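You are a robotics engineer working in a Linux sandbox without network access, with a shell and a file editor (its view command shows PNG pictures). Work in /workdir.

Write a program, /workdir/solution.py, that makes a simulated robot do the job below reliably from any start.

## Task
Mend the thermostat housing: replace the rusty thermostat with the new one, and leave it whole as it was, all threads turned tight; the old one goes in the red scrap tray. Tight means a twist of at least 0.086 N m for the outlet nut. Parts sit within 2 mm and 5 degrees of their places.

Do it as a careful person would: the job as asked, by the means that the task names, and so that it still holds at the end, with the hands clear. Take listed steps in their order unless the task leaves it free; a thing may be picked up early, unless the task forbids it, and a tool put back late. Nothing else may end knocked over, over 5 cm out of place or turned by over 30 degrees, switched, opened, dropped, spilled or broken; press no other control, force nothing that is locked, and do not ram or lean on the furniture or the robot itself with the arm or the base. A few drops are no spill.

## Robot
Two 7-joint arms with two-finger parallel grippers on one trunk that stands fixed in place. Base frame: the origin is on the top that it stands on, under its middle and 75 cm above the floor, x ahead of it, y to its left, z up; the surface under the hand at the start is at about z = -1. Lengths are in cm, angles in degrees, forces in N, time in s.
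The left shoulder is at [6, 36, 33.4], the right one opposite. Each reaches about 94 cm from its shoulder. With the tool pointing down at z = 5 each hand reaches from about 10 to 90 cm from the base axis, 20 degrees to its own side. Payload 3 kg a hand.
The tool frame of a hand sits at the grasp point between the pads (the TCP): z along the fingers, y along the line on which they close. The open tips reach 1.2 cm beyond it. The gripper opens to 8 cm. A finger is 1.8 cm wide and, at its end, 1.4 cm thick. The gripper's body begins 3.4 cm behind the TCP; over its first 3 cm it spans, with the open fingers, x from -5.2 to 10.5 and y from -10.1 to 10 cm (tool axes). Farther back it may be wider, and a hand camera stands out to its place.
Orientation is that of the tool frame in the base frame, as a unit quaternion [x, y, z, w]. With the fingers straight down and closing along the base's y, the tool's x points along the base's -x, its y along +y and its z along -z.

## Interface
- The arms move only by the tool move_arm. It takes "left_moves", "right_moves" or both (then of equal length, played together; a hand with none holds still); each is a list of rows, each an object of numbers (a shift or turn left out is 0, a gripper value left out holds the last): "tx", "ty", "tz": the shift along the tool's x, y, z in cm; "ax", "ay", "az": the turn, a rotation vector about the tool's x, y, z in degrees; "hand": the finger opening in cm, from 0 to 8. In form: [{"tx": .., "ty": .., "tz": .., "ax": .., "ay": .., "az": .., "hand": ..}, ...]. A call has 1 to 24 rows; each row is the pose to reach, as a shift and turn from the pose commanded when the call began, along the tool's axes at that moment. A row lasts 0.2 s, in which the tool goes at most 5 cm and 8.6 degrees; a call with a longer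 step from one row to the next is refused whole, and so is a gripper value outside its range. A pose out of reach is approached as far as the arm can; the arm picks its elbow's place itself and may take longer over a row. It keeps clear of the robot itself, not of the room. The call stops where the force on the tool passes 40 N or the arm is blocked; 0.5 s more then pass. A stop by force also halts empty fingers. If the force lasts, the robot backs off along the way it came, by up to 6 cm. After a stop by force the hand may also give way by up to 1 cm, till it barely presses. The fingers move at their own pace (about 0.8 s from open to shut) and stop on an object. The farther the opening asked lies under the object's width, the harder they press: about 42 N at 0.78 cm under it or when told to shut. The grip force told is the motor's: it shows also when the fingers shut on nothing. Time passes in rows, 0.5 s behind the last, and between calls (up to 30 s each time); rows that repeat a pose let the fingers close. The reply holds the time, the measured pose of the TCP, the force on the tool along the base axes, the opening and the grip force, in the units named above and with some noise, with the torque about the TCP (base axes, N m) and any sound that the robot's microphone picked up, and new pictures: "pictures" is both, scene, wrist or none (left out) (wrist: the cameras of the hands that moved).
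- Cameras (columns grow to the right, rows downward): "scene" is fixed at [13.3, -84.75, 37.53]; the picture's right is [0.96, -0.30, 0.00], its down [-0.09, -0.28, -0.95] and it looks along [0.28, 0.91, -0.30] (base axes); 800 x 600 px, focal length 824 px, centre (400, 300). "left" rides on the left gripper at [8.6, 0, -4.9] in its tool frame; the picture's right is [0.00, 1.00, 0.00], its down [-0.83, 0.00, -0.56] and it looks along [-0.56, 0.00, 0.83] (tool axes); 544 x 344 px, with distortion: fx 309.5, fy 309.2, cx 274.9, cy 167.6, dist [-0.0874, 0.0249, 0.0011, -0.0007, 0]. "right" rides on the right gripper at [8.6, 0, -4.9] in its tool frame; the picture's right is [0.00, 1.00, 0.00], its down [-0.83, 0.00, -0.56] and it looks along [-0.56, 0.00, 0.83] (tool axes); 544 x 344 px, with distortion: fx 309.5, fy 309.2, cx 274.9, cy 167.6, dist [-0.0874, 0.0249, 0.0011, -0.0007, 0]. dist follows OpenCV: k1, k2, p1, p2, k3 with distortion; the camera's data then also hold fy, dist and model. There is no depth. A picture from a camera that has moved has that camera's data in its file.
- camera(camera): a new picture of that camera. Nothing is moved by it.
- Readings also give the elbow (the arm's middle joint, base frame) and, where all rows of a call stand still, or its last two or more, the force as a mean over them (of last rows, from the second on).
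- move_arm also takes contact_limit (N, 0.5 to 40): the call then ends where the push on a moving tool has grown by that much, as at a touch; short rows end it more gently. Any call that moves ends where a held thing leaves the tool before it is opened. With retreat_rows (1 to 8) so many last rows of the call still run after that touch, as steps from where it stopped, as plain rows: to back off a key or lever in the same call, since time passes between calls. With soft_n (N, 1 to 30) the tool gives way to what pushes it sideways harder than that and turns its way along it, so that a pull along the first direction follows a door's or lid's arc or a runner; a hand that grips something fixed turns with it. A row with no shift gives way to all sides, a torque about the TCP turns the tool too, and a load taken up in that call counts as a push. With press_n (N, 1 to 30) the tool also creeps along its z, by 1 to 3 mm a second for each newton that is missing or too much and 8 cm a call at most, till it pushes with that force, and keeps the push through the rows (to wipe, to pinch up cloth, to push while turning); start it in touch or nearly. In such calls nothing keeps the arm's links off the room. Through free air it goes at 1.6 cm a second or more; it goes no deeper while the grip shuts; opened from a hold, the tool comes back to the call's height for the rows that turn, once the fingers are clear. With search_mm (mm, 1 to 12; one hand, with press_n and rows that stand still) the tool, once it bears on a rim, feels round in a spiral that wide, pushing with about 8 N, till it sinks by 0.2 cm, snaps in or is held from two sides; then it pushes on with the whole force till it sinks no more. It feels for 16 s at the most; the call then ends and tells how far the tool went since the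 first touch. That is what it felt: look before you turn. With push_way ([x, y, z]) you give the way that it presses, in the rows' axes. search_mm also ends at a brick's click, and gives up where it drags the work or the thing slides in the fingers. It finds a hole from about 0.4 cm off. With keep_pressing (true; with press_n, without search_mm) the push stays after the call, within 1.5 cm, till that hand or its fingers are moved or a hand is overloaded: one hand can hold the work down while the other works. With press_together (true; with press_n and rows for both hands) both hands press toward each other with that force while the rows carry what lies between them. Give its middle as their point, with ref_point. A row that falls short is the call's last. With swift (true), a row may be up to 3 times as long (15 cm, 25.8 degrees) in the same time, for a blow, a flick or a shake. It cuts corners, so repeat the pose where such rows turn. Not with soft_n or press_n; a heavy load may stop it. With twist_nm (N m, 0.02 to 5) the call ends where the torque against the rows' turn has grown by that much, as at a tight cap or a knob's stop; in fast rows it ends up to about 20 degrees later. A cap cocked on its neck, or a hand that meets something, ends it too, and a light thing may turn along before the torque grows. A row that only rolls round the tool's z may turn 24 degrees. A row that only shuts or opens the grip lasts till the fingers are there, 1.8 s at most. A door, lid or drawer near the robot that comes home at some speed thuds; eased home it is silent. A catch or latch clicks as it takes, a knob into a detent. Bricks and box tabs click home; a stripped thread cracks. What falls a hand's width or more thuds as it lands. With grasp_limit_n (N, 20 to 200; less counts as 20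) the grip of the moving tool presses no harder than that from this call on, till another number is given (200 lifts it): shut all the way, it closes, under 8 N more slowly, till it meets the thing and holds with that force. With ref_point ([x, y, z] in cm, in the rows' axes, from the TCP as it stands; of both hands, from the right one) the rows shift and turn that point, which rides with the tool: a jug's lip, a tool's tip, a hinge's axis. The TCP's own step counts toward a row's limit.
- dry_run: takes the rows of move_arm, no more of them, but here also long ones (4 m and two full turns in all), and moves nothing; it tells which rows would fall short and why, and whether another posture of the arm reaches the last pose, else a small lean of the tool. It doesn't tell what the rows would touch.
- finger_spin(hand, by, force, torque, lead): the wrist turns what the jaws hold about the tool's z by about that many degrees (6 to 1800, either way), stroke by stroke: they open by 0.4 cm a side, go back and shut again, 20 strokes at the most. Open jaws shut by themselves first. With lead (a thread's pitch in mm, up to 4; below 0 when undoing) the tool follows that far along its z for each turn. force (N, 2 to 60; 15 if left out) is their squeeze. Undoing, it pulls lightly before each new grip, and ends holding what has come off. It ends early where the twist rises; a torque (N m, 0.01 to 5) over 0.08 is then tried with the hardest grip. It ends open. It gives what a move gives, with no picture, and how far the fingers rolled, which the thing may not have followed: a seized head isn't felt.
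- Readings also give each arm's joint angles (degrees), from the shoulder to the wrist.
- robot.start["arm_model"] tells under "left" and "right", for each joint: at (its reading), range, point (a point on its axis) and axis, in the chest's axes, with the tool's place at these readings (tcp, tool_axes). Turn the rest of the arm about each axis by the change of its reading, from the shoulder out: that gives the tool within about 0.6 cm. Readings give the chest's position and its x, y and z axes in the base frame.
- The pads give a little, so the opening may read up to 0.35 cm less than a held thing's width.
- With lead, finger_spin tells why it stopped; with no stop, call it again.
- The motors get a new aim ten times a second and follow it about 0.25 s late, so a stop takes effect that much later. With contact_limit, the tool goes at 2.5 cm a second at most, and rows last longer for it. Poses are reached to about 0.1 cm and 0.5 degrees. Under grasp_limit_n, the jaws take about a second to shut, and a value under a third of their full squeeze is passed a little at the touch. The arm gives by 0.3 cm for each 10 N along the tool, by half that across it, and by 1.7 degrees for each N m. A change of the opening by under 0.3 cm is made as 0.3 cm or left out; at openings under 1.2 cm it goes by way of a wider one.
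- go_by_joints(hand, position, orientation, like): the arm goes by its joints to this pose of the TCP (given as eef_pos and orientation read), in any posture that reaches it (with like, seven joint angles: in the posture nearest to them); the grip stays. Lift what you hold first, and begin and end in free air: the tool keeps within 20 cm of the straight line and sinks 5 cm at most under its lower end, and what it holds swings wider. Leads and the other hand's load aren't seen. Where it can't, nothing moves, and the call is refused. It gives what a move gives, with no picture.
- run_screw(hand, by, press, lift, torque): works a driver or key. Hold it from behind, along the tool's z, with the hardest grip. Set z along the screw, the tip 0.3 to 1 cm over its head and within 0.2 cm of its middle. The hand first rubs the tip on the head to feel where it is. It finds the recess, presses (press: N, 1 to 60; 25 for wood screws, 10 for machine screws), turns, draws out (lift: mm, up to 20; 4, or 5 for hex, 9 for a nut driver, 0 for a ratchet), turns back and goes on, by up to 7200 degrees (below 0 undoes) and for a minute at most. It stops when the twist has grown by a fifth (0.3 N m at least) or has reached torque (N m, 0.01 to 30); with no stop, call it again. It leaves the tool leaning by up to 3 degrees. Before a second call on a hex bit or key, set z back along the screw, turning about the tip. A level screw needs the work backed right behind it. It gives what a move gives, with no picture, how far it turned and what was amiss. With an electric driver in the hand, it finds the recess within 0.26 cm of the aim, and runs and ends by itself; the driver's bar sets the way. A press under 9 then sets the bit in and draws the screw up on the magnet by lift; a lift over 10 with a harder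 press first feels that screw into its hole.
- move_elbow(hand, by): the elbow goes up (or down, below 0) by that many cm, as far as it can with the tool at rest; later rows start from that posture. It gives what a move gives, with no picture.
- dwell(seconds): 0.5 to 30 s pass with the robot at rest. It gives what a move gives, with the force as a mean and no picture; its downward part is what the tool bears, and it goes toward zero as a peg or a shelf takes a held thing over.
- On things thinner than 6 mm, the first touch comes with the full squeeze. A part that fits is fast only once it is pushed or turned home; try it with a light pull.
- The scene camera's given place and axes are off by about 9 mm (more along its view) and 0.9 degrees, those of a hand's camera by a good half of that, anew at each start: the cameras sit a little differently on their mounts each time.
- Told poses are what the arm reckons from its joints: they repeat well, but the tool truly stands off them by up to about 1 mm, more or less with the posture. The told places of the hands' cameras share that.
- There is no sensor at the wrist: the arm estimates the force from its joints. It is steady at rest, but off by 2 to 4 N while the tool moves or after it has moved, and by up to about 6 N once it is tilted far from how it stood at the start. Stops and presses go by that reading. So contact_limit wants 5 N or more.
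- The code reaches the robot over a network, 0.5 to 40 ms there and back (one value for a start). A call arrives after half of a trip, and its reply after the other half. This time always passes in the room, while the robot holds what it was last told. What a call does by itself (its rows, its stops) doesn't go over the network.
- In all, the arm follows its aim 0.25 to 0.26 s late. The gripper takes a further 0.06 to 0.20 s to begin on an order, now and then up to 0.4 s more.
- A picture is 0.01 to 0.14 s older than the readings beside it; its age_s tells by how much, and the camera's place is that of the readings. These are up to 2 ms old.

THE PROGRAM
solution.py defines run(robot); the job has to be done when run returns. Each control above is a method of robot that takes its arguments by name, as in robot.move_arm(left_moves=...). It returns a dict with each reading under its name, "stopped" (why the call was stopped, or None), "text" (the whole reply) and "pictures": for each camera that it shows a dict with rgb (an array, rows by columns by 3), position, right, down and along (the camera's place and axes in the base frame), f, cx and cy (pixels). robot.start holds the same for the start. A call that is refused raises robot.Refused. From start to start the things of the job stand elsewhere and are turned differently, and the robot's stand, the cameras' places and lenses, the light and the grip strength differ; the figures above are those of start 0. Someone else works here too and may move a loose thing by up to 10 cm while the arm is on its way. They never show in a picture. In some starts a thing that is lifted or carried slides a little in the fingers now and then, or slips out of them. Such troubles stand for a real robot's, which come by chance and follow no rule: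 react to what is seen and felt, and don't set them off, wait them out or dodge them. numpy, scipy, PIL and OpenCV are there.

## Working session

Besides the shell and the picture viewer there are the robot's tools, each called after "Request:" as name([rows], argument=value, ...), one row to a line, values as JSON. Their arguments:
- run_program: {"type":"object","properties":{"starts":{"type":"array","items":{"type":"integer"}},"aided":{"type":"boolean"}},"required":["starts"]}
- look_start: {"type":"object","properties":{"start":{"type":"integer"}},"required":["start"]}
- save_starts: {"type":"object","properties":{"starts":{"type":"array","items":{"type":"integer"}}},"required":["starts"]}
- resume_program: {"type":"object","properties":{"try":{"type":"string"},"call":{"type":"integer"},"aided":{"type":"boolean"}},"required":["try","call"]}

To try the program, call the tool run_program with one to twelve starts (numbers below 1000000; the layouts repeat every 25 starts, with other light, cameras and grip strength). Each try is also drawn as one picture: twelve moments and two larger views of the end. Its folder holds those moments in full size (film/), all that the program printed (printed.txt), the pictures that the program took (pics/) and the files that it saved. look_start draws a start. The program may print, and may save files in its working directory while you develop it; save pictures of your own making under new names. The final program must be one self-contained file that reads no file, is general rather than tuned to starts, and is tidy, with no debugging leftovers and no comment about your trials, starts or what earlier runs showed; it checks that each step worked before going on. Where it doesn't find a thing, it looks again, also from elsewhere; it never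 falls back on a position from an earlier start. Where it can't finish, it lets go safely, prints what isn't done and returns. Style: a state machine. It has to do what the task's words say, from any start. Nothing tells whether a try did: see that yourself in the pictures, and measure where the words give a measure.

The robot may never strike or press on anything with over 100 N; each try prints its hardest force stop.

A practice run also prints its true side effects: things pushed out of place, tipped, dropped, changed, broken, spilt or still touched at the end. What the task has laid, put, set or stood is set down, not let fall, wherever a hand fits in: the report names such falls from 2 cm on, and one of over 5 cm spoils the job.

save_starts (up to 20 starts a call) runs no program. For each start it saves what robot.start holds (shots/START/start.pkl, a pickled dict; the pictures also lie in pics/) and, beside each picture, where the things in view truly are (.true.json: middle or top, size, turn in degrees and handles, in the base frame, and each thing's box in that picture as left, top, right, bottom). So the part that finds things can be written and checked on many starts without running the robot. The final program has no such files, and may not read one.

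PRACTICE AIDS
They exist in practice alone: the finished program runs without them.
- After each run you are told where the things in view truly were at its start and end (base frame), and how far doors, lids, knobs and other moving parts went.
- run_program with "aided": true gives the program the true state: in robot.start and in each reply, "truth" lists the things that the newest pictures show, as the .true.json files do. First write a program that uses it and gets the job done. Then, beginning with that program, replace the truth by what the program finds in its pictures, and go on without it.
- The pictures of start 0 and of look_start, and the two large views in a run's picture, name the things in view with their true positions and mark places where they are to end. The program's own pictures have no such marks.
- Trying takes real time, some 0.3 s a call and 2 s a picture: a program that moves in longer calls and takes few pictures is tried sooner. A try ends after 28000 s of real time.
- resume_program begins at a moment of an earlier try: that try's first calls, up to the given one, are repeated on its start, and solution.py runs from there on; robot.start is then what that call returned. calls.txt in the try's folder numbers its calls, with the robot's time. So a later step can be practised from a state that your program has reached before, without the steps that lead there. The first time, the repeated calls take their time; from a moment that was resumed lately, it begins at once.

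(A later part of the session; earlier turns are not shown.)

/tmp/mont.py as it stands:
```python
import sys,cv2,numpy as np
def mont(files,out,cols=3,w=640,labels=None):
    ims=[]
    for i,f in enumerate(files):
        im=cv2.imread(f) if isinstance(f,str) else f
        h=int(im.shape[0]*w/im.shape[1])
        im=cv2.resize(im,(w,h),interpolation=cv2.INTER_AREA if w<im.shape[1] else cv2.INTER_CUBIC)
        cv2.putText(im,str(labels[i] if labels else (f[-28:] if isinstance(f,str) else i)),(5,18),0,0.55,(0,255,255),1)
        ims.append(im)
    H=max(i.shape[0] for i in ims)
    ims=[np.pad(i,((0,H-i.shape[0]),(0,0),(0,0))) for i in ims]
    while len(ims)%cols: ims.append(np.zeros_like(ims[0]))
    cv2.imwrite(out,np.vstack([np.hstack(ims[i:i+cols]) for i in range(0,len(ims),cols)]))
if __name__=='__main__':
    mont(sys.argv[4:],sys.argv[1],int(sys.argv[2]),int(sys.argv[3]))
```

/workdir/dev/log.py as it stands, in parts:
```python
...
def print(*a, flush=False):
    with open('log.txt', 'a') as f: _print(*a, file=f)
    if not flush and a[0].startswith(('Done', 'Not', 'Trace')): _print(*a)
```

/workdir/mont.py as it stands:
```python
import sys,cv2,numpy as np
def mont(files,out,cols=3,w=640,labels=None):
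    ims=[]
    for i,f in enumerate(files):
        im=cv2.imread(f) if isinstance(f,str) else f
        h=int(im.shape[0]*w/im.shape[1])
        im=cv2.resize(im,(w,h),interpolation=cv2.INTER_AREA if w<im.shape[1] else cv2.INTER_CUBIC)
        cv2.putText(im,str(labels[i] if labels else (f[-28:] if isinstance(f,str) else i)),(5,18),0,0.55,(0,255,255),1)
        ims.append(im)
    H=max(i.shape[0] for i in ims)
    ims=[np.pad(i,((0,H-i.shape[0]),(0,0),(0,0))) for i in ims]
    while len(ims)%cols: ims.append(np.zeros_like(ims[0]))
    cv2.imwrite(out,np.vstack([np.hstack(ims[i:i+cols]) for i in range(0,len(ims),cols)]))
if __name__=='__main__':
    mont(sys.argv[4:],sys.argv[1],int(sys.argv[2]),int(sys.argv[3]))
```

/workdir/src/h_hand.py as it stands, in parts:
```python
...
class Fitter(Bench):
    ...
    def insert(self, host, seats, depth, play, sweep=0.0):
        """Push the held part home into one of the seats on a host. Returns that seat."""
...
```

View /workdir/view/m1001.png

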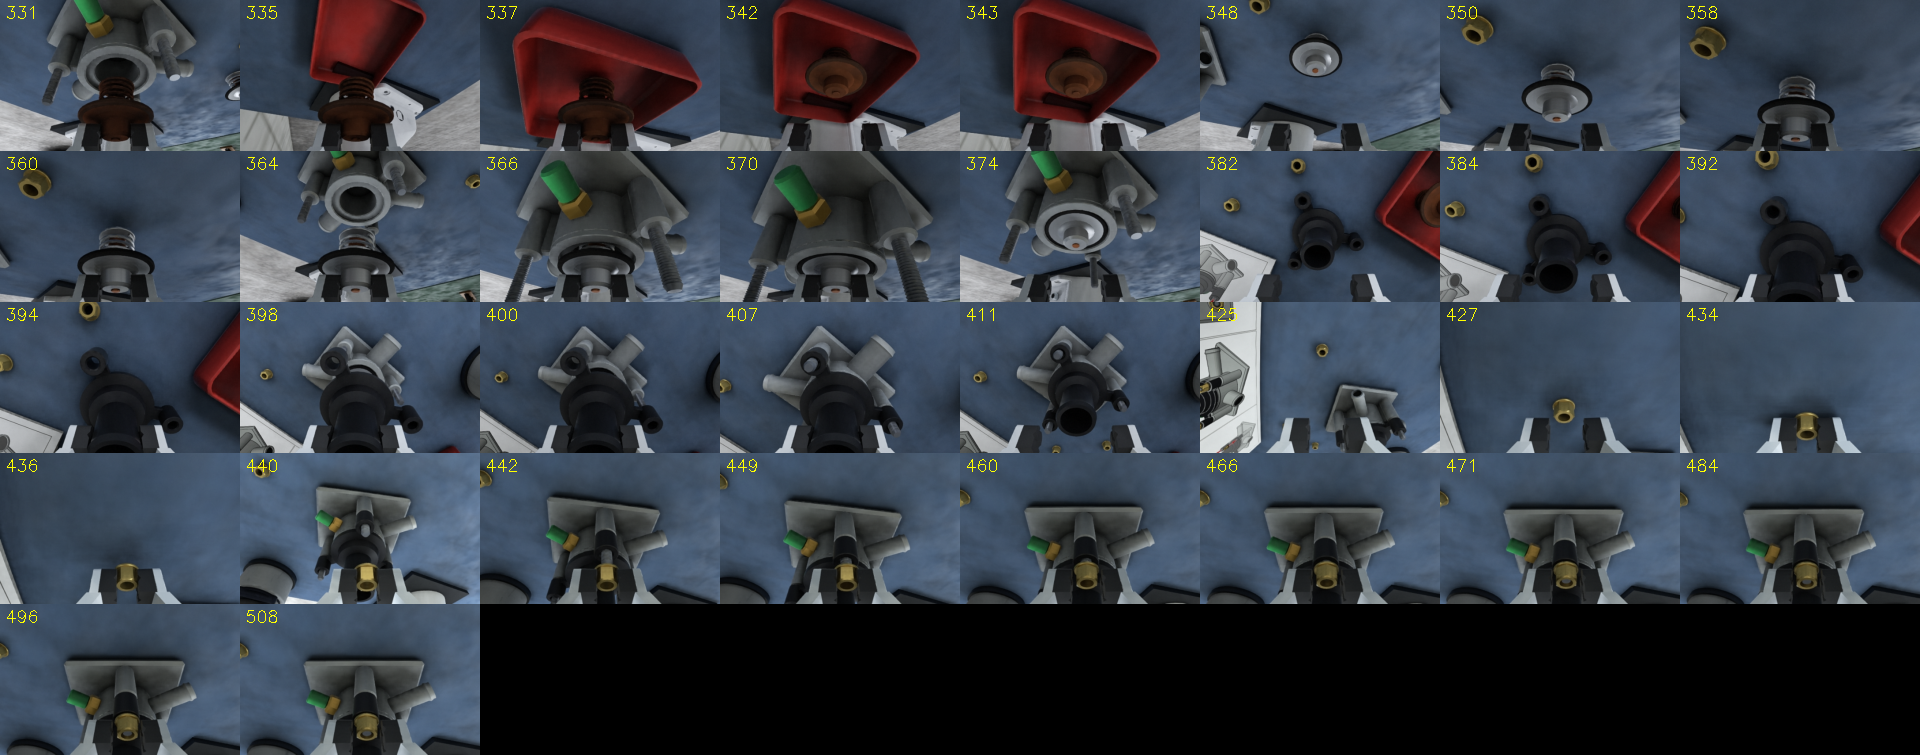

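View /workdir/view/m1001b.png

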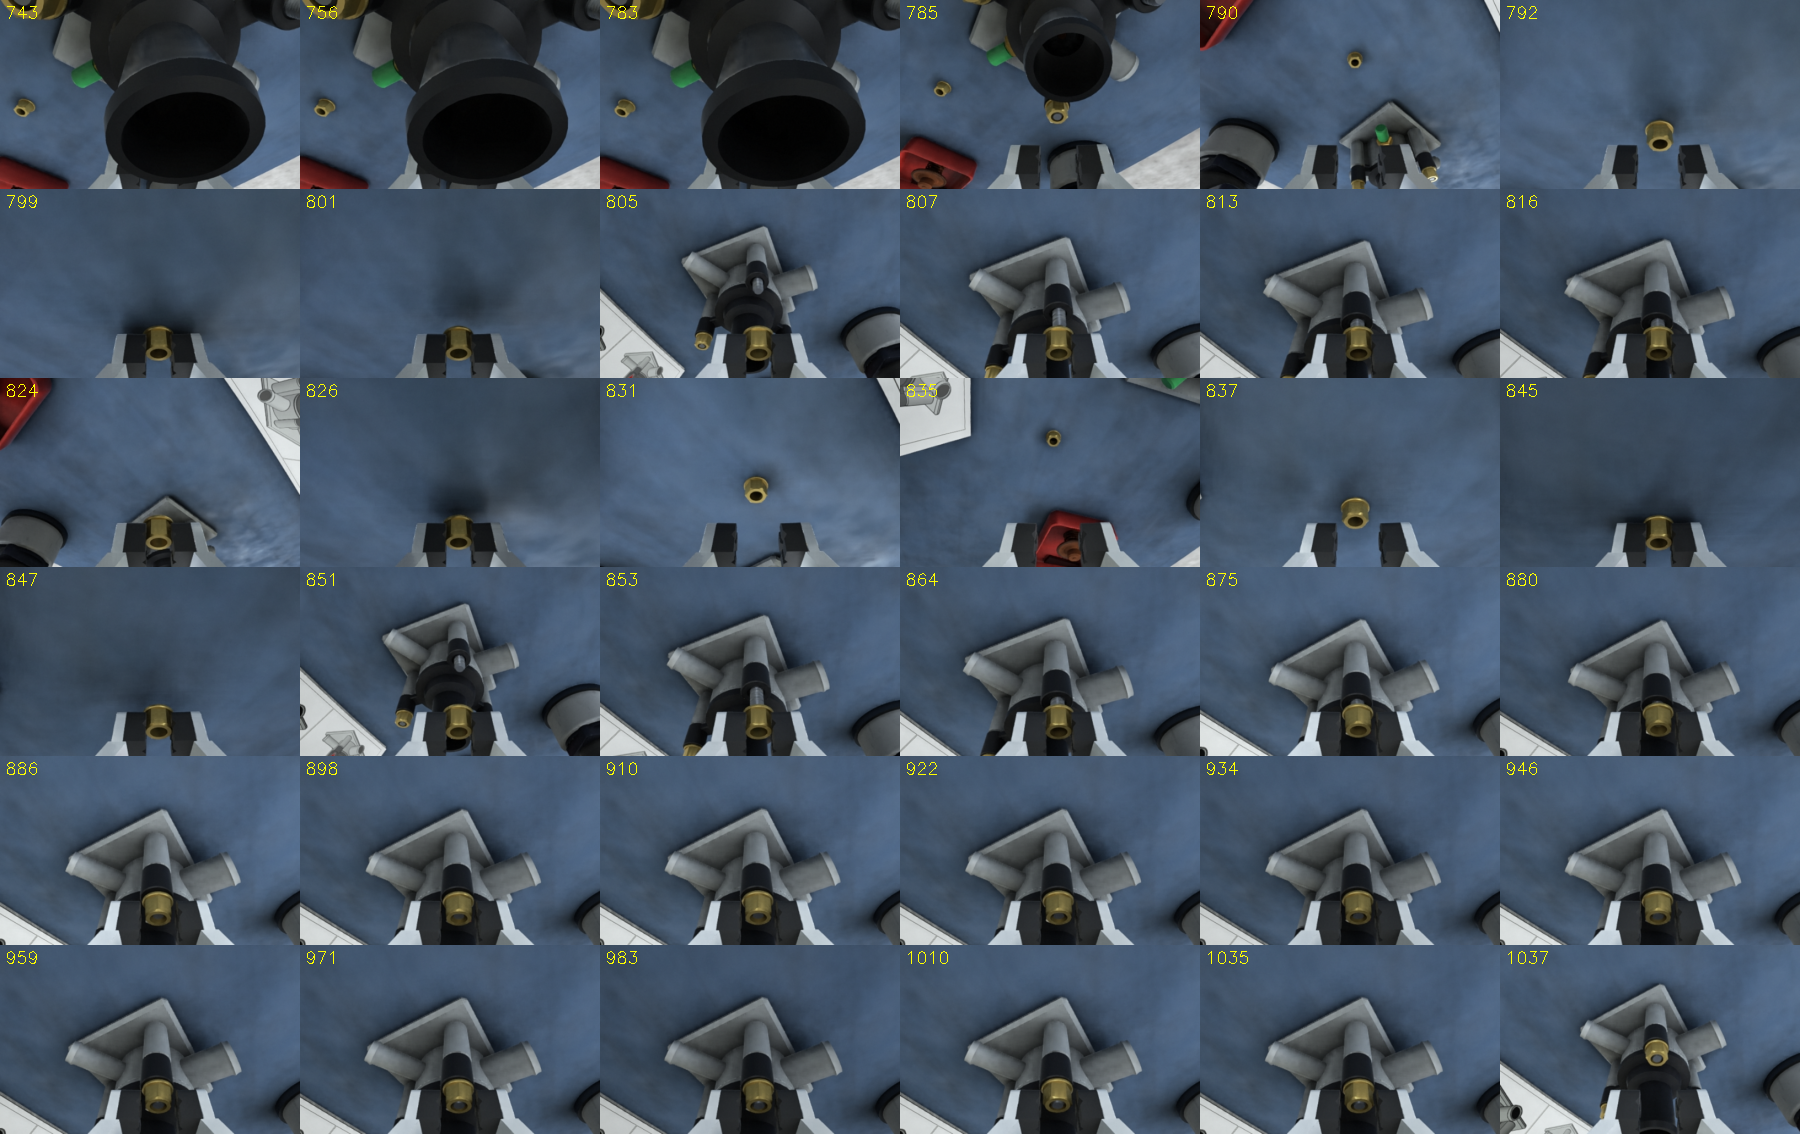

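```bash
cd /workdir && cat > dev/seated.py <<'E'
import glob,sys,re,cv2,numpy as np
sys.path.insert(0,'/workdir')
from mont import mont
n=lambda f:int(re.findall(r'(\d+)_[a-z]+.png',f)[0])
fs=[];ls=[]
for d in sys.argv[2:]:
    p=sorted(glob.glob('runs/'+d+'/pics/*.png'),key=n)
    red=[]
    for f in p:
        im=cv2.imread(f).astype(float)[::4,::4]
        red.append(np.mean((im[...,2]>2.2*im[...,1])&(im[...,2]>50)))
    i=int(np.argmax(red))
    for f in p[i+1:i+15:2][:7]+[p[i+11]]:
        fs.append(f);ls.append(d[-4:]+':'+str(n(f)))
mont(fs,sys.argv[1],8,240,ls)
E
python dev/seated.py view/seat.png 059_start1012 059_start1016 059_start1022
for s in 1005 1016 1003; do echo $s; python - <<E
L=[l.split() for l in open('runs/059_start$s/calls.txt')]
L=[(int(l[0]),float(l[1]),l[3]) for l in L if l[0].isdigit()]
d=sorted([(round(b[1]-a[1],1),b[0],b[2]) for a,b in zip(L,L[1:])],reverse=True)
print(d[:25])
import numpy as np
print(np.percentile([x[0] for x in d],[10,25,50,75,90]))
E
done
```

```text
1005
[(21.9, 58, 'move_arm'), (21.7, 873, 'move_arm'), (21.7, 631, 'move_arm'), (21.7, 456, 'move_arm'), (21.7, 180, 'move_arm'), (21.7, 124, 'move_arm'), (21.7, 119, 'move_arm'), (21.6, 177, 'move_arm'), (21.6, 63, 'move_arm'), (21.5, 880, 'move_arm'), (21.5, 870, 'move_arm'), (21.5, 869, 'move_arm'), (21.5, 868, 'move_arm'), (21.5, 628, 'move_arm'), (21.5, 623, 'move_arm'), (21.5, 458, 'move_arm'), (21.5, 457, 'move_arm'), (21.5, 451, 'move_arm'), (21.5, 448, 'move_arm'), (21.5, 447, 'move_arm'), (21.5, 187, 'move_arm'), (21.5, 181, 'move_arm'), (21.5, 126, 'move_arm'), (21.5, 121, 'move_arm'), (21.5, 120, 'move_arm')]
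[0.  0.7 0.8 1.3 3.7]
1016
[(21.9, 592, 'move_arm'), (21.8, 419, 'move_arm'), (21.7, 779, 'move_arm'), (21.7, 422, 'move_arm'), (21.7, 417, 'move_arm'), (21.7, 203, 'move_arm'), (21.7, 153, 'move_arm'), (21.7, 143, 'move_arm'), (21.7, 87, 'move_arm'), (21.6, 786, 'move_arm'), (21.6, 784, 'move_arm'), (21.6, 587, 'move_arm'), (21.6, 209, 'move_arm'), (21.6, 93, 'move_arm'), (21.6, 84, 'move_arm'), (21.5, 785, 'move_arm'), (21.5, 781, 'move_arm'), (21.5, 780, 'move_arm'), (21.5, 593, 'move_arm'), (21.5, 589, 'move_arm'), (21.5, 588, 'move_arm'), (21.5, 424, 'move_arm'), (21.5, 423, 'move_arm'), (21.5, 418, 'move_arm'), (21.5, 412, 'move_arm')]
[0.   0.7  0.8  1.3  3.09]
1003
[(9.4, 157, 'move_arm'), (9.1, 224, 'move_arm'), (9.1, 213, 'move_arm'), (9.1, 210, 'move_arm'), (9.0, 89, 'move_arm'), (9.0, 80, 'move_arm'), (8.9, 218, 'move_arm'), (8.9, 85, 'move_arm'), (8.9, 84, 'move_arm'), (8.8, 414, 'move_arm'), (8.8, 208, 'move_arm'), (8.8, 152, 'move_arm'), (8.7, 419, 'move_arm'), (8.7, 215, 'move_arm'), (8.7, 164, 'move_arm'), (8.6, 796, 'move_arm'), (8.6, 604, 'move_arm'), (8.6, 597, 'move_arm'), (8.6, 220, 'move_arm'), (8.6, 163, 'move_arm'), (8.6, 159, 'move_arm'), (8.6, 148, 'move_arm'), (8.5, 804, 'move_arm'), (8.5, 799, 'move_arm'), (8.5, 593, 'move_arm')]
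[0.  0.7 0.8 1.3 2.9]
```

View /workdir/view/seat.png

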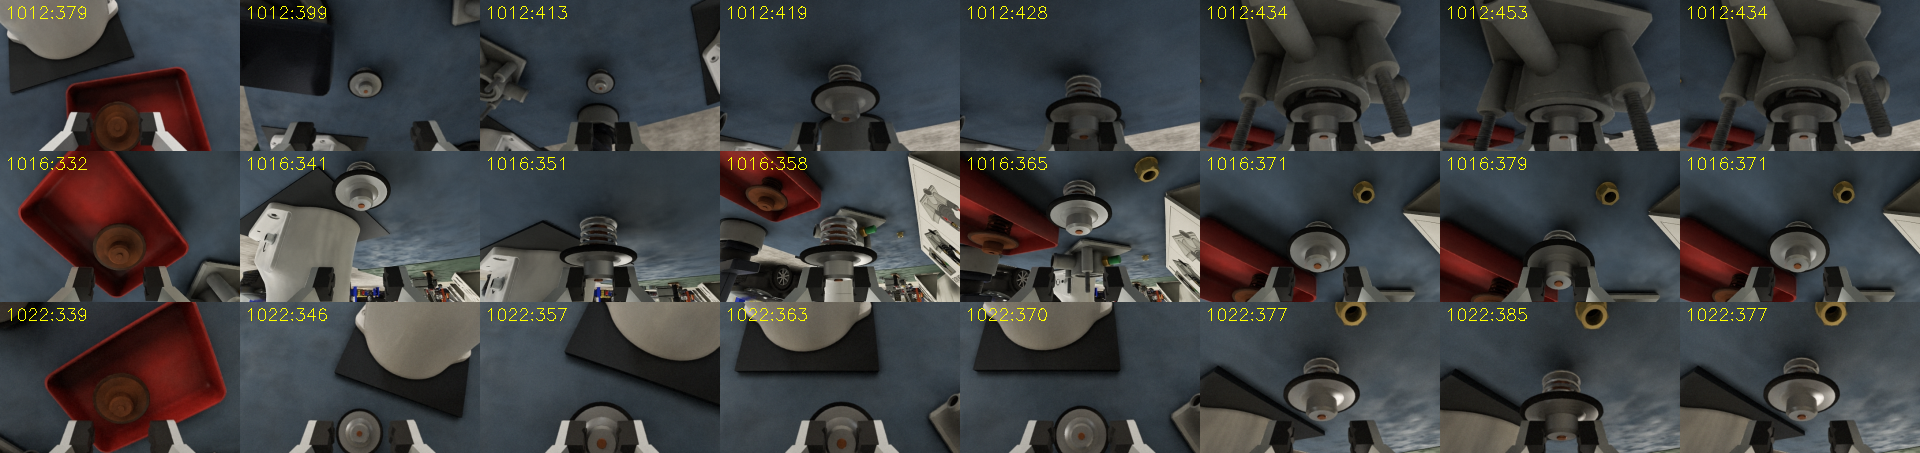

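```bash
cd /workdir && sed -i 's/for f in p\[i+1:i+15:2\]\[:7\]+\[p\[i+11\]\]:/for f in [p[i+1]]+p[i+9:i+27:2][:9]:/; s/,8,240,/,10,190,/' dev/seated.py && python dev/seated.py view/seat.png 059_start1012 059_start1016 059_start1022
```

```text
(no output)
```

View /workdir/view/seat.png

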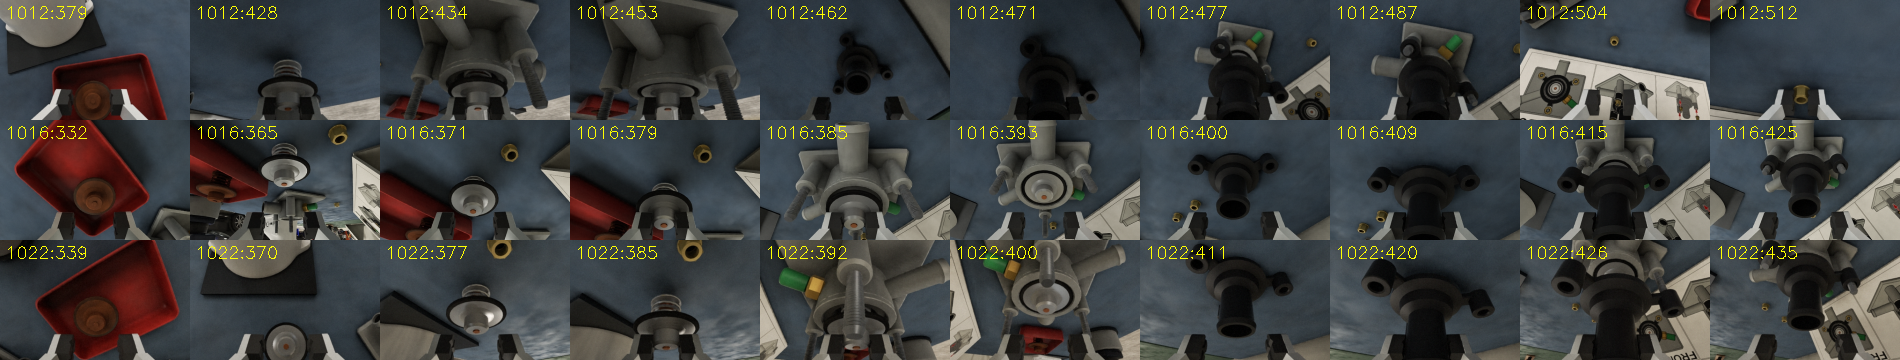

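Request:
run_program(starts=[2000,2002,2004,2006,2009,2011,2013,2015,2017,2019,2021,2023])

```text
start 2000: the program ran to its end; ended at 1532 s after 1019 calls; force stops 0; side effects: none; picture: runs/060_start2000/film.png
truly, at the start (base frame, cm): thermostat housing middle [20.7, -6.7, 3.8], turned -86.0 degrees; new thermostat middle [22.6, -26.7, 1.8], turned 70.0 degrees; water outlet middle [22.5, -6.2, 7.9], turned -86.0 degrees; outlet nut middle [26.3, -5.9, 7.4], turned -86.0 degrees; outlet nut middle [18.5, -2.1, 7.4], turned -86.0 degrees; outlet nut middle [19.1, -10.7, 7.4], turned -86.0 degrees; scrap top [17.3, 9.8, 0.1], turned -78.0 degrees; leaflet middle [49.9, -9.6, 13.0], turned -67.0 degrees; red scrap tray middle [17.3, 9.8, 1.2], turned -78.0 degrees
truly, at the end (base frame, cm): thermostat housing middle [20.7, -6.8, 3.8], turned -86.0 degrees; water outlet middle [22.6, -6.3, 7.9], turned -86.0 degrees; outlet nut middle [26.4, -6.0, 7.4], turned 154.0 degrees; outlet nut middle [18.6, -2.2, 7.4], turned 151.0 degrees; outlet nut middle [19.2, -10.8, 7.4], turned 152.0 degrees; rusty thermostat middle [17.8, 7.8, 2.2], turned -128.0 degrees; scrap top [17.3, 9.8, 0.1], turned -78.0 degrees; leaflet middle [49.9, -9.6, 13.0], turned -67.0 degrees; red scrap tray middle [17.3, 9.8, 1.2], turned -78.0 degrees
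FIT_OUTLET: the left arm stopped: stopped in row 5 (left hand): the held thing left the tool; the commanded pose is now the measured one
RECOVER: the outlet has slipped out of the fingers
Done. Twists of the nuts: 0.12 N m, 0.25 N m, 0.18 N m

start 2002: the program ran to its end; ended at 1412 s after 932 calls; force stops 0; side effects: none; picture: runs/060_start2002/film.png
truly, at the start (base frame, cm): thermostat housing middle [19.2, -11.5, 3.2], turned -105.0 degrees; new thermostat middle [22.9, -30.5, 1.1], turned 130.0 degrees; water outlet middle [21.1, -11.6, 7.3], turned -105.0 degrees; outlet nut middle [24.7, -12.6, 6.8], turned -105.0 degrees; outlet nut middle [18.6, -6.4, 6.8], turned -105.0 degrees; outlet nut middle [16.3, -14.8, 6.8], turned -105.0 degrees; scrap top [19.8, 11.5, -0.5], turned -87.0 degrees; leaflet middle [47.7, -26.1, 12.3], turned -80.0 degrees
truly, at the end (base frame, cm): thermostat housing middle [19.4, -11.6, 3.2], turned -106.0 degrees; new thermostat middle [20.1, -11.4, 3.3], turned -126.0 degrees; water outlet middle [21.3, -11.6, 7.3], turned -105.0 degrees; outlet nut middle [24.9, -12.7, 6.8], turned 11.0 degrees; outlet nut middle [18.9, -6.5, 6.8], turned -170.0 degrees; outlet nut middle [16.5, -14.8, 6.8], turned 9.0 degrees; rusty thermostat middle [19.9, 9.5, 1.5], turned -177.0 degrees; scrap top [19.8, 11.5, -0.5], turned -87.0 degrees; red scrap tray middle [19.8, 11.5, 0.6], turned -87.0 degrees; leaflet middle [47.7, -26.1, 12.3], turned -80.0 degrees
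Done. Twists of the nuts: 0.16 N m, 0.28 N m, 0.18 N m

start 2004: the program ran to its end; ended at 2038 s after 953 calls; force stops 0; side effects: none; picture: runs/060_start2004/film.png
truly, at the start (base frame, cm): thermostat housing middle [21.7, -21.9, 3.3], turned -59.0 degrees; new thermostat middle [27.1, -37.0, 1.2], turned 109.0 degrees; water outlet middle [23.1, -20.6, 7.3], turned -59.0 degrees; outlet nut middle [26.3, -18.6, 6.9], turned -59.0 degrees; outlet nut middle [17.7, -18.8, 6.9], turned -59.0 degrees; outlet nut middle [22.1, -26.2, 6.9], turned -59.0 degrees; scrap top [17.6, 10.2, -0.5], turned -77.0 degrees; leaflet middle [43.4, -2.7, 12.4], turned -66.0 degrees
truly, at the end (base frame, cm): thermostat housing middle [21.7, -22.0, 3.3], turned -58.0 degrees; water outlet middle [23.1, -20.7, 7.3], turned -58.0 degrees; outlet nut middle [26.3, -18.6, 6.9], turned 60.0 degrees; outlet nut middle [17.7, -18.9, 6.9], turned -130.0 degrees; outlet nut middle [22.2, -26.3, 6.9], turned -180.0 degrees; rusty thermostat middle [18.5, 7.8, 1.6], turned -128.0 degrees; scrap top [17.6, 10.2, -0.5], turned -77.0 degrees; leaflet middle [43.4, -2.7, 12.4], turned -66.0 degrees; red scrap tray middle [17.6, 10.2, 0.6], turned -77.0 degrees
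Done. Twists of the nuts: 0.18 N m, 0.20 N m, 0.19 N m

start 2006: the program ran to its end; ended at 1461 s after 965 calls; force stops 0; side effects: none; picture: runs/060_start2006/film.png
truly, at the start (base frame, cm): thermostat housing middle [7.6, -14.6, 3.2], turned -22.0 degrees; new thermostat middle [26.5, -10.4, 1.1], turned -109.0 degrees; water outlet middle [7.9, -12.7, 7.3], turned -22.0 degrees; outlet nut middle [9.3, -9.2, 6.8], turned -22.0 degrees; outlet nut middle [2.5, -14.5, 6.8], turned -22.0 degrees; outlet nut middle [10.5, -17.8, 6.8], turned -22.0 degrees; rusty thermostat middle [7.5, -13.8, 3.3], turned -22.0 degrees; scrap top [11.4, 13.3, -0.5], turned -81.0 degrees; leaflet middle [44.8, -17.0, 12.3], turned -87.0 degrees
truly, at the end (base frame, cm): thermostat housing middle [7.6, -14.5, 3.2], turned -22.0 degrees; new thermostat middle [7.4, -13.8, 3.3], turned -3.0 degrees; water outlet middle [7.9, -12.5, 7.3], turned -22.0 degrees; outlet nut middle [9.3, -9.1, 6.8], turned 37.0 degrees; outlet nut middle [2.4, -14.4, 6.8], turned -26.0 degrees; outlet nut middle [10.5, -17.6, 6.8], turned -88.0 degrees; rusty thermostat middle [11.5, 11.4, 1.5], turned 169.0 degrees; scrap top [11.4, 13.3, -0.5], turned -81.0 degrees; leaflet middle [44.8, -17.0, 12.3], turned -87.0 degrees; red scrap tray middle [11.4, 13.3, 0.6], turned -81.0 degrees
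Done. Twists of the nuts: 0.19 N m, 0.15 N m, 0.15 N m

start 2009: the program ran to its end; ended at 1436 s after 921 calls; force stops 0; side effects: none; picture: runs/060_start2009/film.png
truly, at the start (base frame, cm): thermostat housing middle [21.9, -11.5, 3.4], turned -99.0 degrees; new thermostat middle [9.5, -22.5, 1.3], turned -90.0 degrees; water outlet middle [23.8, -11.3, 7.4], turned -99.0 degrees; scrap top [24.7, 16.0, -0.4], turned -99.0 degrees; leaflet middle [48.5, -13.6, 12.5], turned -91.0 degrees
truly, at the end (base frame, cm): thermostat housing middle [22.0, -11.3, 3.4], turned -99.0 degrees; new thermostat middle [22.7, -11.0, 3.5], turned -29.0 degrees; water outlet middle [24.0, -11.1, 7.4], turned -99.0 degrees; outlet nut middle [27.7, -11.8, 7.0], turned -40.0 degrees; outlet nut middle [20.9, -6.3, 7.0], turned 20.0 degrees; outlet nut middle [19.6, -14.9, 7.0], turned 19.0 degrees; rusty thermostat middle [24.5, 13.9, 1.7], turned -90.0 degrees; scrap top [24.7, 16.0, -0.4], turned -99.0 degrees; leaflet middle [48.5, -13.6, 12.5], turned -91.0 degrees; red scrap tray middle [24.7, 16.0, 0.7], turned -99.0 degrees
Done. Twists of the nuts: 0.25 N m, 0.24 N m, 0.30 N m

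start 2011: the program ran to its end; ended at 1882 s after 1328 calls; force stops 0; side effects: none; picture: runs/060_start2011/film.png
truly, at the start (base frame, cm): thermostat housing middle [22.2, -18.7, 4.0], turned -42.0 degrees; new thermostat middle [7.0, -11.3, 1.9], turned -28.0 degrees; water outlet middle [23.1, -17.0, 8.0], turned -42.0 degrees; outlet nut middle [25.6, -14.2, 7.6], turned -42.0 degrees; outlet nut middle [17.4, -16.9, 7.6], turned -42.0 degrees; outlet nut middle [23.9, -22.7, 7.6], turned -42.0 degrees; rusty thermostat middle [22.3, -17.9, 4.1], turned -42.0 degrees; scrap top [21.3, 19.6, 0.2], turned -93.0 degrees; leaflet middle [45.1, -4.1, 13.1], turned -90.0 degrees
truly, at the end (base frame, cm): thermostat housing middle [22.2, -18.7, 4.0], turned -42.0 degrees; new thermostat middle [22.3, -18.0, 4.1], turned 40.0 degrees; water outlet middle [23.2, -17.1, 8.0], turned -42.0 degrees; outlet nut middle [25.6, -14.2, 7.6], turned 18.0 degrees; outlet nut middle [17.4, -16.9, 7.6], turned -105.0 degrees; outlet nut middle [23.9, -22.7, 7.6], turned 73.0 degrees; rusty thermostat middle [21.5, 17.1, 2.3], turned -160.0 degrees; scrap top [21.3, 19.6, 0.2], turned -93.0 degrees; leaflet middle [45.2, -4.1, 13.1], turned -90.0 degrees; red scrap tray middle [21.3, 19.6, 1.3], turned -93.0 degrees
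FIT_NUT: the left arm stopped: stopped in row 4 (left hand): the held thing left the tool; the commanded pose is now the measured one
RECOVER: the nut has slipped out of the fingers
STAND_UP: the nut was put down askew
STAND_UP: the nut was put down askew
STAND_UP: the nut was put down askew
STAND_UP: the nut was put down askew
Done. Twists of the nuts: 0.15 N m, 0.25 N m, 0.20 N m

start 2013: the program ran to its end; ended at 1687 s after 1172 calls; force stops 0; side effects: none; picture: runs/060_start2013/film.png
truly, at the start (base frame, cm): thermostat housing middle [19.3, 17.7, 3.6], turned 43.0 degrees; new thermostat middle [0.6, 16.2, 1.5], turned 59.0 degrees; water outlet middle [17.7, 18.7, 7.7], turned 43.0 degrees; outlet nut middle [17.0, 13.1, 7.2], turned 43.0 degrees; outlet nut middle [23.4, 18.9, 7.2], turned 43.0 degrees; scrap top [10.4, -11.9, -0.1], turned 91.0 degrees
truly, at the end (base frame, cm): thermostat housing middle [19.4, 17.7, 3.6], turned 43.0 degrees; water outlet middle [17.8, 18.8, 7.7], turned 43.0 degrees; outlet nut middle [15.2, 21.5, 7.2], turned 43.0 degrees; outlet nut middle [17.2, 13.1, 7.2], turned 160.0 degrees; outlet nut middle [23.5, 19.0, 7.2], turned -21.0 degrees; rusty thermostat middle [10.7, -12.0, 1.9], turned 101.0 degrees; scrap top [10.4, -11.9, -0.1], turned 91.0 degrees; red scrap tray middle [10.4, -11.9, 1.0], turned 91.0 degrees
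FIT_NUT: the right arm stopped: stopped in row 5 (right hand): the held thing left the tool; the commanded pose is now the measured one
RECOVER: the nut has slipped out of the fingers
STAND_UP: the nut was put down askew
Done. Twists of the nuts: 0.11 N m, 0.28 N m, 0.18 N m

start 2015: the program ran to its end; ended at 1580 s after 1034 calls; force stops 1, the hardest at 88 N; side effects: none; picture: runs/060_start2015/film.png
truly, at the start (base frame, cm): thermostat housing middle [9.4, -20.1, 3.7], turned -67.0 degrees; water outlet middle [10.9, -18.9, 7.8], turned -67.0 degrees; outlet nut middle [14.4, -17.5, 7.3], turned -67.0 degrees; outlet nut middle [5.8, -16.4, 7.3], turned -67.0 degrees; outlet nut middle [9.2, -24.4, 7.3], turned -67.0 degrees; rusty thermostat middle [9.8, -19.4, 3.9], turned -67.0 degrees; scrap top [21.1, 7.2, 0.0], turned -102.0 degrees; leaflet middle [44.0, -22.3, 12.9], turned -95.0 degrees
truly, at the end (base frame, cm): thermostat housing middle [9.5, -20.1, 3.7], turned -68.0 degrees; new thermostat middle [9.9, -19.5, 3.9], turned -87.0 degrees; water outlet middle [11.0, -19.0, 7.8], turned -68.0 degrees; outlet nut middle [14.6, -17.6, 7.3], turned 50.0 degrees; outlet nut middle [6.0, -16.4, 7.3], turned -72.0 degrees; outlet nut middle [9.3, -24.4, 7.3], turned 48.0 degrees; rusty thermostat middle [20.6, 5.1, 2.1], turned -72.0 degrees; scrap top [21.1, 7.2, 0.0], turned -102.0 degrees; red scrap tray middle [21.1, 7.2, 1.1], turned -102.0 degrees; leaflet middle [44.0, -22.3, 12.9], turned -95.0 degrees
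TIGHTEN_NUT: the right arm stopped: stopped in row 1 (right hand): the force on the tool passed its limit at 88 N (the readings are from after the stop); the commanded pose is now the measured one
Done. Twists of the nuts: 0.25 N m, 0.12 N m, 0.20 N m

start 2017: the program ran to its end; ended at 1506 s after 1023 calls; force stops 0; side effects: none; picture: runs/060_start2017/film.png
truly, at the start (base frame, cm): thermostat housing middle [15.4, 11.0, 3.2], turned -120.0 degrees; new thermostat middle [11.5, -20.8, 1.1], turned -92.0 degrees; water outlet middle [17.2, 10.5, 7.3], turned -120.0 degrees; outlet nut middle [20.5, 8.6, 6.8], turned -120.0 degrees; outlet nut middle [16.1, 16.1, 6.8], turned -120.0 degrees; outlet nut middle [11.8, 8.6, 6.8], turned -120.0 degrees; rusty thermostat middle [16.1, 11.1, 3.3], turned -120.0 degrees; scrap top [25.6, 29.3, -0.5], turned -103.0 degrees; leaflet middle [44.2, -12.4, 12.3], turned -106.0 degrees; red scrap tray middle [25.6, 29.3, 0.6], turned -103.0 degrees
truly, at the end (base frame, cm): thermostat housing middle [15.2, 10.9, 3.2], turned -120.0 degrees; new thermostat middle [16.0, 10.9, 3.3], turned -100.0 degrees; water outlet middle [17.0, 10.4, 7.3], turned -120.0 degrees; outlet nut middle [20.3, 8.5, 6.8], turned -37.0 degrees; outlet nut middle [16.0, 16.0, 6.8], turned 100.0 degrees; outlet nut middle [11.7, 8.5, 6.8], turned 56.0 degrees; rusty thermostat middle [25.1, 27.4, 1.5], turned 87.0 degrees; scrap top [25.6, 29.3, -0.5], turned -103.0 degrees; leaflet middle [44.2, -12.4, 12.3], turned -106.0 degrees
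Done. Twists of the nuts: 0.21 N m, 0.29 N m, 0.23 N m

start 2019: the program ran to its end; ended at 1477 s after 1044 calls; force stops 0; side effects: none; picture: runs/060_start2019/film.png
truly, at the start (base frame, cm): thermostat housing middle [16.3, 13.7, 3.2], turned -68.0 degrees; new thermostat middle [20.6, -4.9, 1.1], turned 59.0 degrees; water outlet middle [17.8, 14.7, 7.3], turned -68.0 degrees; outlet nut middle [21.3, 16.1, 6.8], turned -68.0 degrees; outlet nut middle [12.8, 17.4, 6.8], turned -68.0 degrees; outlet nut middle [16.0, 9.4, 6.8], turned -68.0 degrees; scrap top [27.3, 36.6, -0.5], turned -101.0 degrees; leaflet middle [48.7, -5.7, 12.3], turned -100.0 degrees; red scrap tray middle [27.3, 36.6, 0.6], turned -101.0 degrees
truly, at the end (base frame, cm): thermostat housing middle [16.1, 13.7, 3.2], turned -69.0 degrees; new thermostat middle [16.6, 14.3, 3.3], turned 41.0 degrees; water outlet middle [17.7, 14.8, 7.3], turned -68.0 degrees; outlet nut middle [21.2, 16.2, 6.8], turned -130.0 degrees; outlet nut middle [12.7, 17.5, 6.8], turned 49.0 degrees; outlet nut middle [15.8, 9.4, 6.8], turned 169.0 degrees; rusty thermostat middle [27.0, 34.6, 1.5], turned 109.0 degrees; scrap top [27.3, 36.6, -0.5], turned -101.0 degrees; leaflet middle [48.7, -5.7, 12.3], turned -100.0 degrees
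Done. Twists of the nuts: 0.12 N m, 0.17 N m, 0.17 N m

start 2021: the program ran to its end; ended at 1465 s after 966 calls; force stops 0; side effects: none; picture: runs/060_start2021/film.png
truly, at the start (base frame, cm): thermostat housing middle [21.6, -8.4, 3.6], turned -112.0 degrees; new thermostat middle [3.1, -16.3, 1.5], turned 147.0 degrees; water outlet middle [23.5, -8.7, 7.7], turned -112.0 degrees; outlet nut middle [27.0, -10.0, 7.2], turned -112.0 degrees; outlet nut middle [21.6, -3.3, 7.2], turned -112.0 degrees; outlet nut middle [18.4, -11.3, 7.2], turned -112.0 degrees; scrap top [19.8, 18.9, -0.1], turned -90.0 degrees; leaflet middle [43.8, 4.1, 12.7], turned -86.0 degrees
truly, at the end (base frame, cm): thermostat housing middle [21.9, -8.3, 3.6], turned -112.0 degrees; new thermostat middle [22.6, -8.1, 3.7], turned 128.0 degrees; water outlet middle [23.7, -8.5, 7.7], turned -112.0 degrees; outlet nut middle [27.3, -10.0, 7.2], turned -175.0 degrees; outlet nut middle [21.9, -3.1, 7.2], turned 7.0 degrees; outlet nut middle [18.7, -11.2, 7.2], turned -174.0 degrees; rusty thermostat middle [19.7, 18.7, 1.9], turned 120.0 degrees; scrap top [19.8, 18.9, -0.1], turned -90.0 degrees; leaflet middle [43.8, 4.1, 12.7], turned -86.0 degrees; red scrap tray middle [19.8, 18.9, 1.0], turned -90.0 degrees
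Done. Twists of the nuts: 0.13 N m, 0.34 N m, 0.31 N m

start 2023: the program ran to its end; ended at 1587 s after 1110 calls; force stops 0; side effects: none; picture: runs/060_start2023/film.png
truly, at the start (base frame, cm): thermostat housing middle [16.5, 10.7, 4.1], turned 119.0 degrees; new thermostat middle [-1.4, 19.8, 2.1], turned 123.0 degrees; water outlet middle [15.1, 9.4, 8.2], turned 119.0 degrees; outlet nut middle [11.8, 7.5, 7.7], turned 119.0 degrees; outlet nut middle [20.4, 7.4, 7.7], turned 119.0 degrees; outlet nut middle [16.2, 15.0, 7.7], turned 119.0 degrees; rusty thermostat middle [16.2, 10.0, 4.3], turned 119.0 degrees; scrap top [3.3, -13.8, 0.4], turned -173.0 degrees
truly, at the end (base frame, cm): thermostat housing middle [16.5, 10.7, 4.1], turned 119.0 degrees; new thermostat middle [16.1, 10.1, 4.3], turned -91.0 degrees; water outlet middle [15.0, 9.5, 8.2], turned 118.0 degrees; outlet nut middle [11.7, 7.6, 7.7], turned 176.0 degrees; outlet nut middle [20.4, 7.4, 7.7], turned -124.0 degrees; outlet nut middle [16.2, 15.0, 7.7], turned -123.0 degrees; rusty thermostat middle [5.4, -13.7, 2.5], turned -163.0 degrees; scrap top [3.3, -13.8, 0.4], turned -173.0 degrees; cylinder head middle [16.7, 117.3, 7.2], turned 88.0 degrees
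FIT_OUTLET: the right arm stopped: stopped in row 5 (right hand): the held thing left the tool; the commanded pose is now the measured one
RECOVER: the outlet has slipped out of the fingers
Done. Twists of the nuts: 0.32 N m, 0.12 N m, 0.11 N m
```

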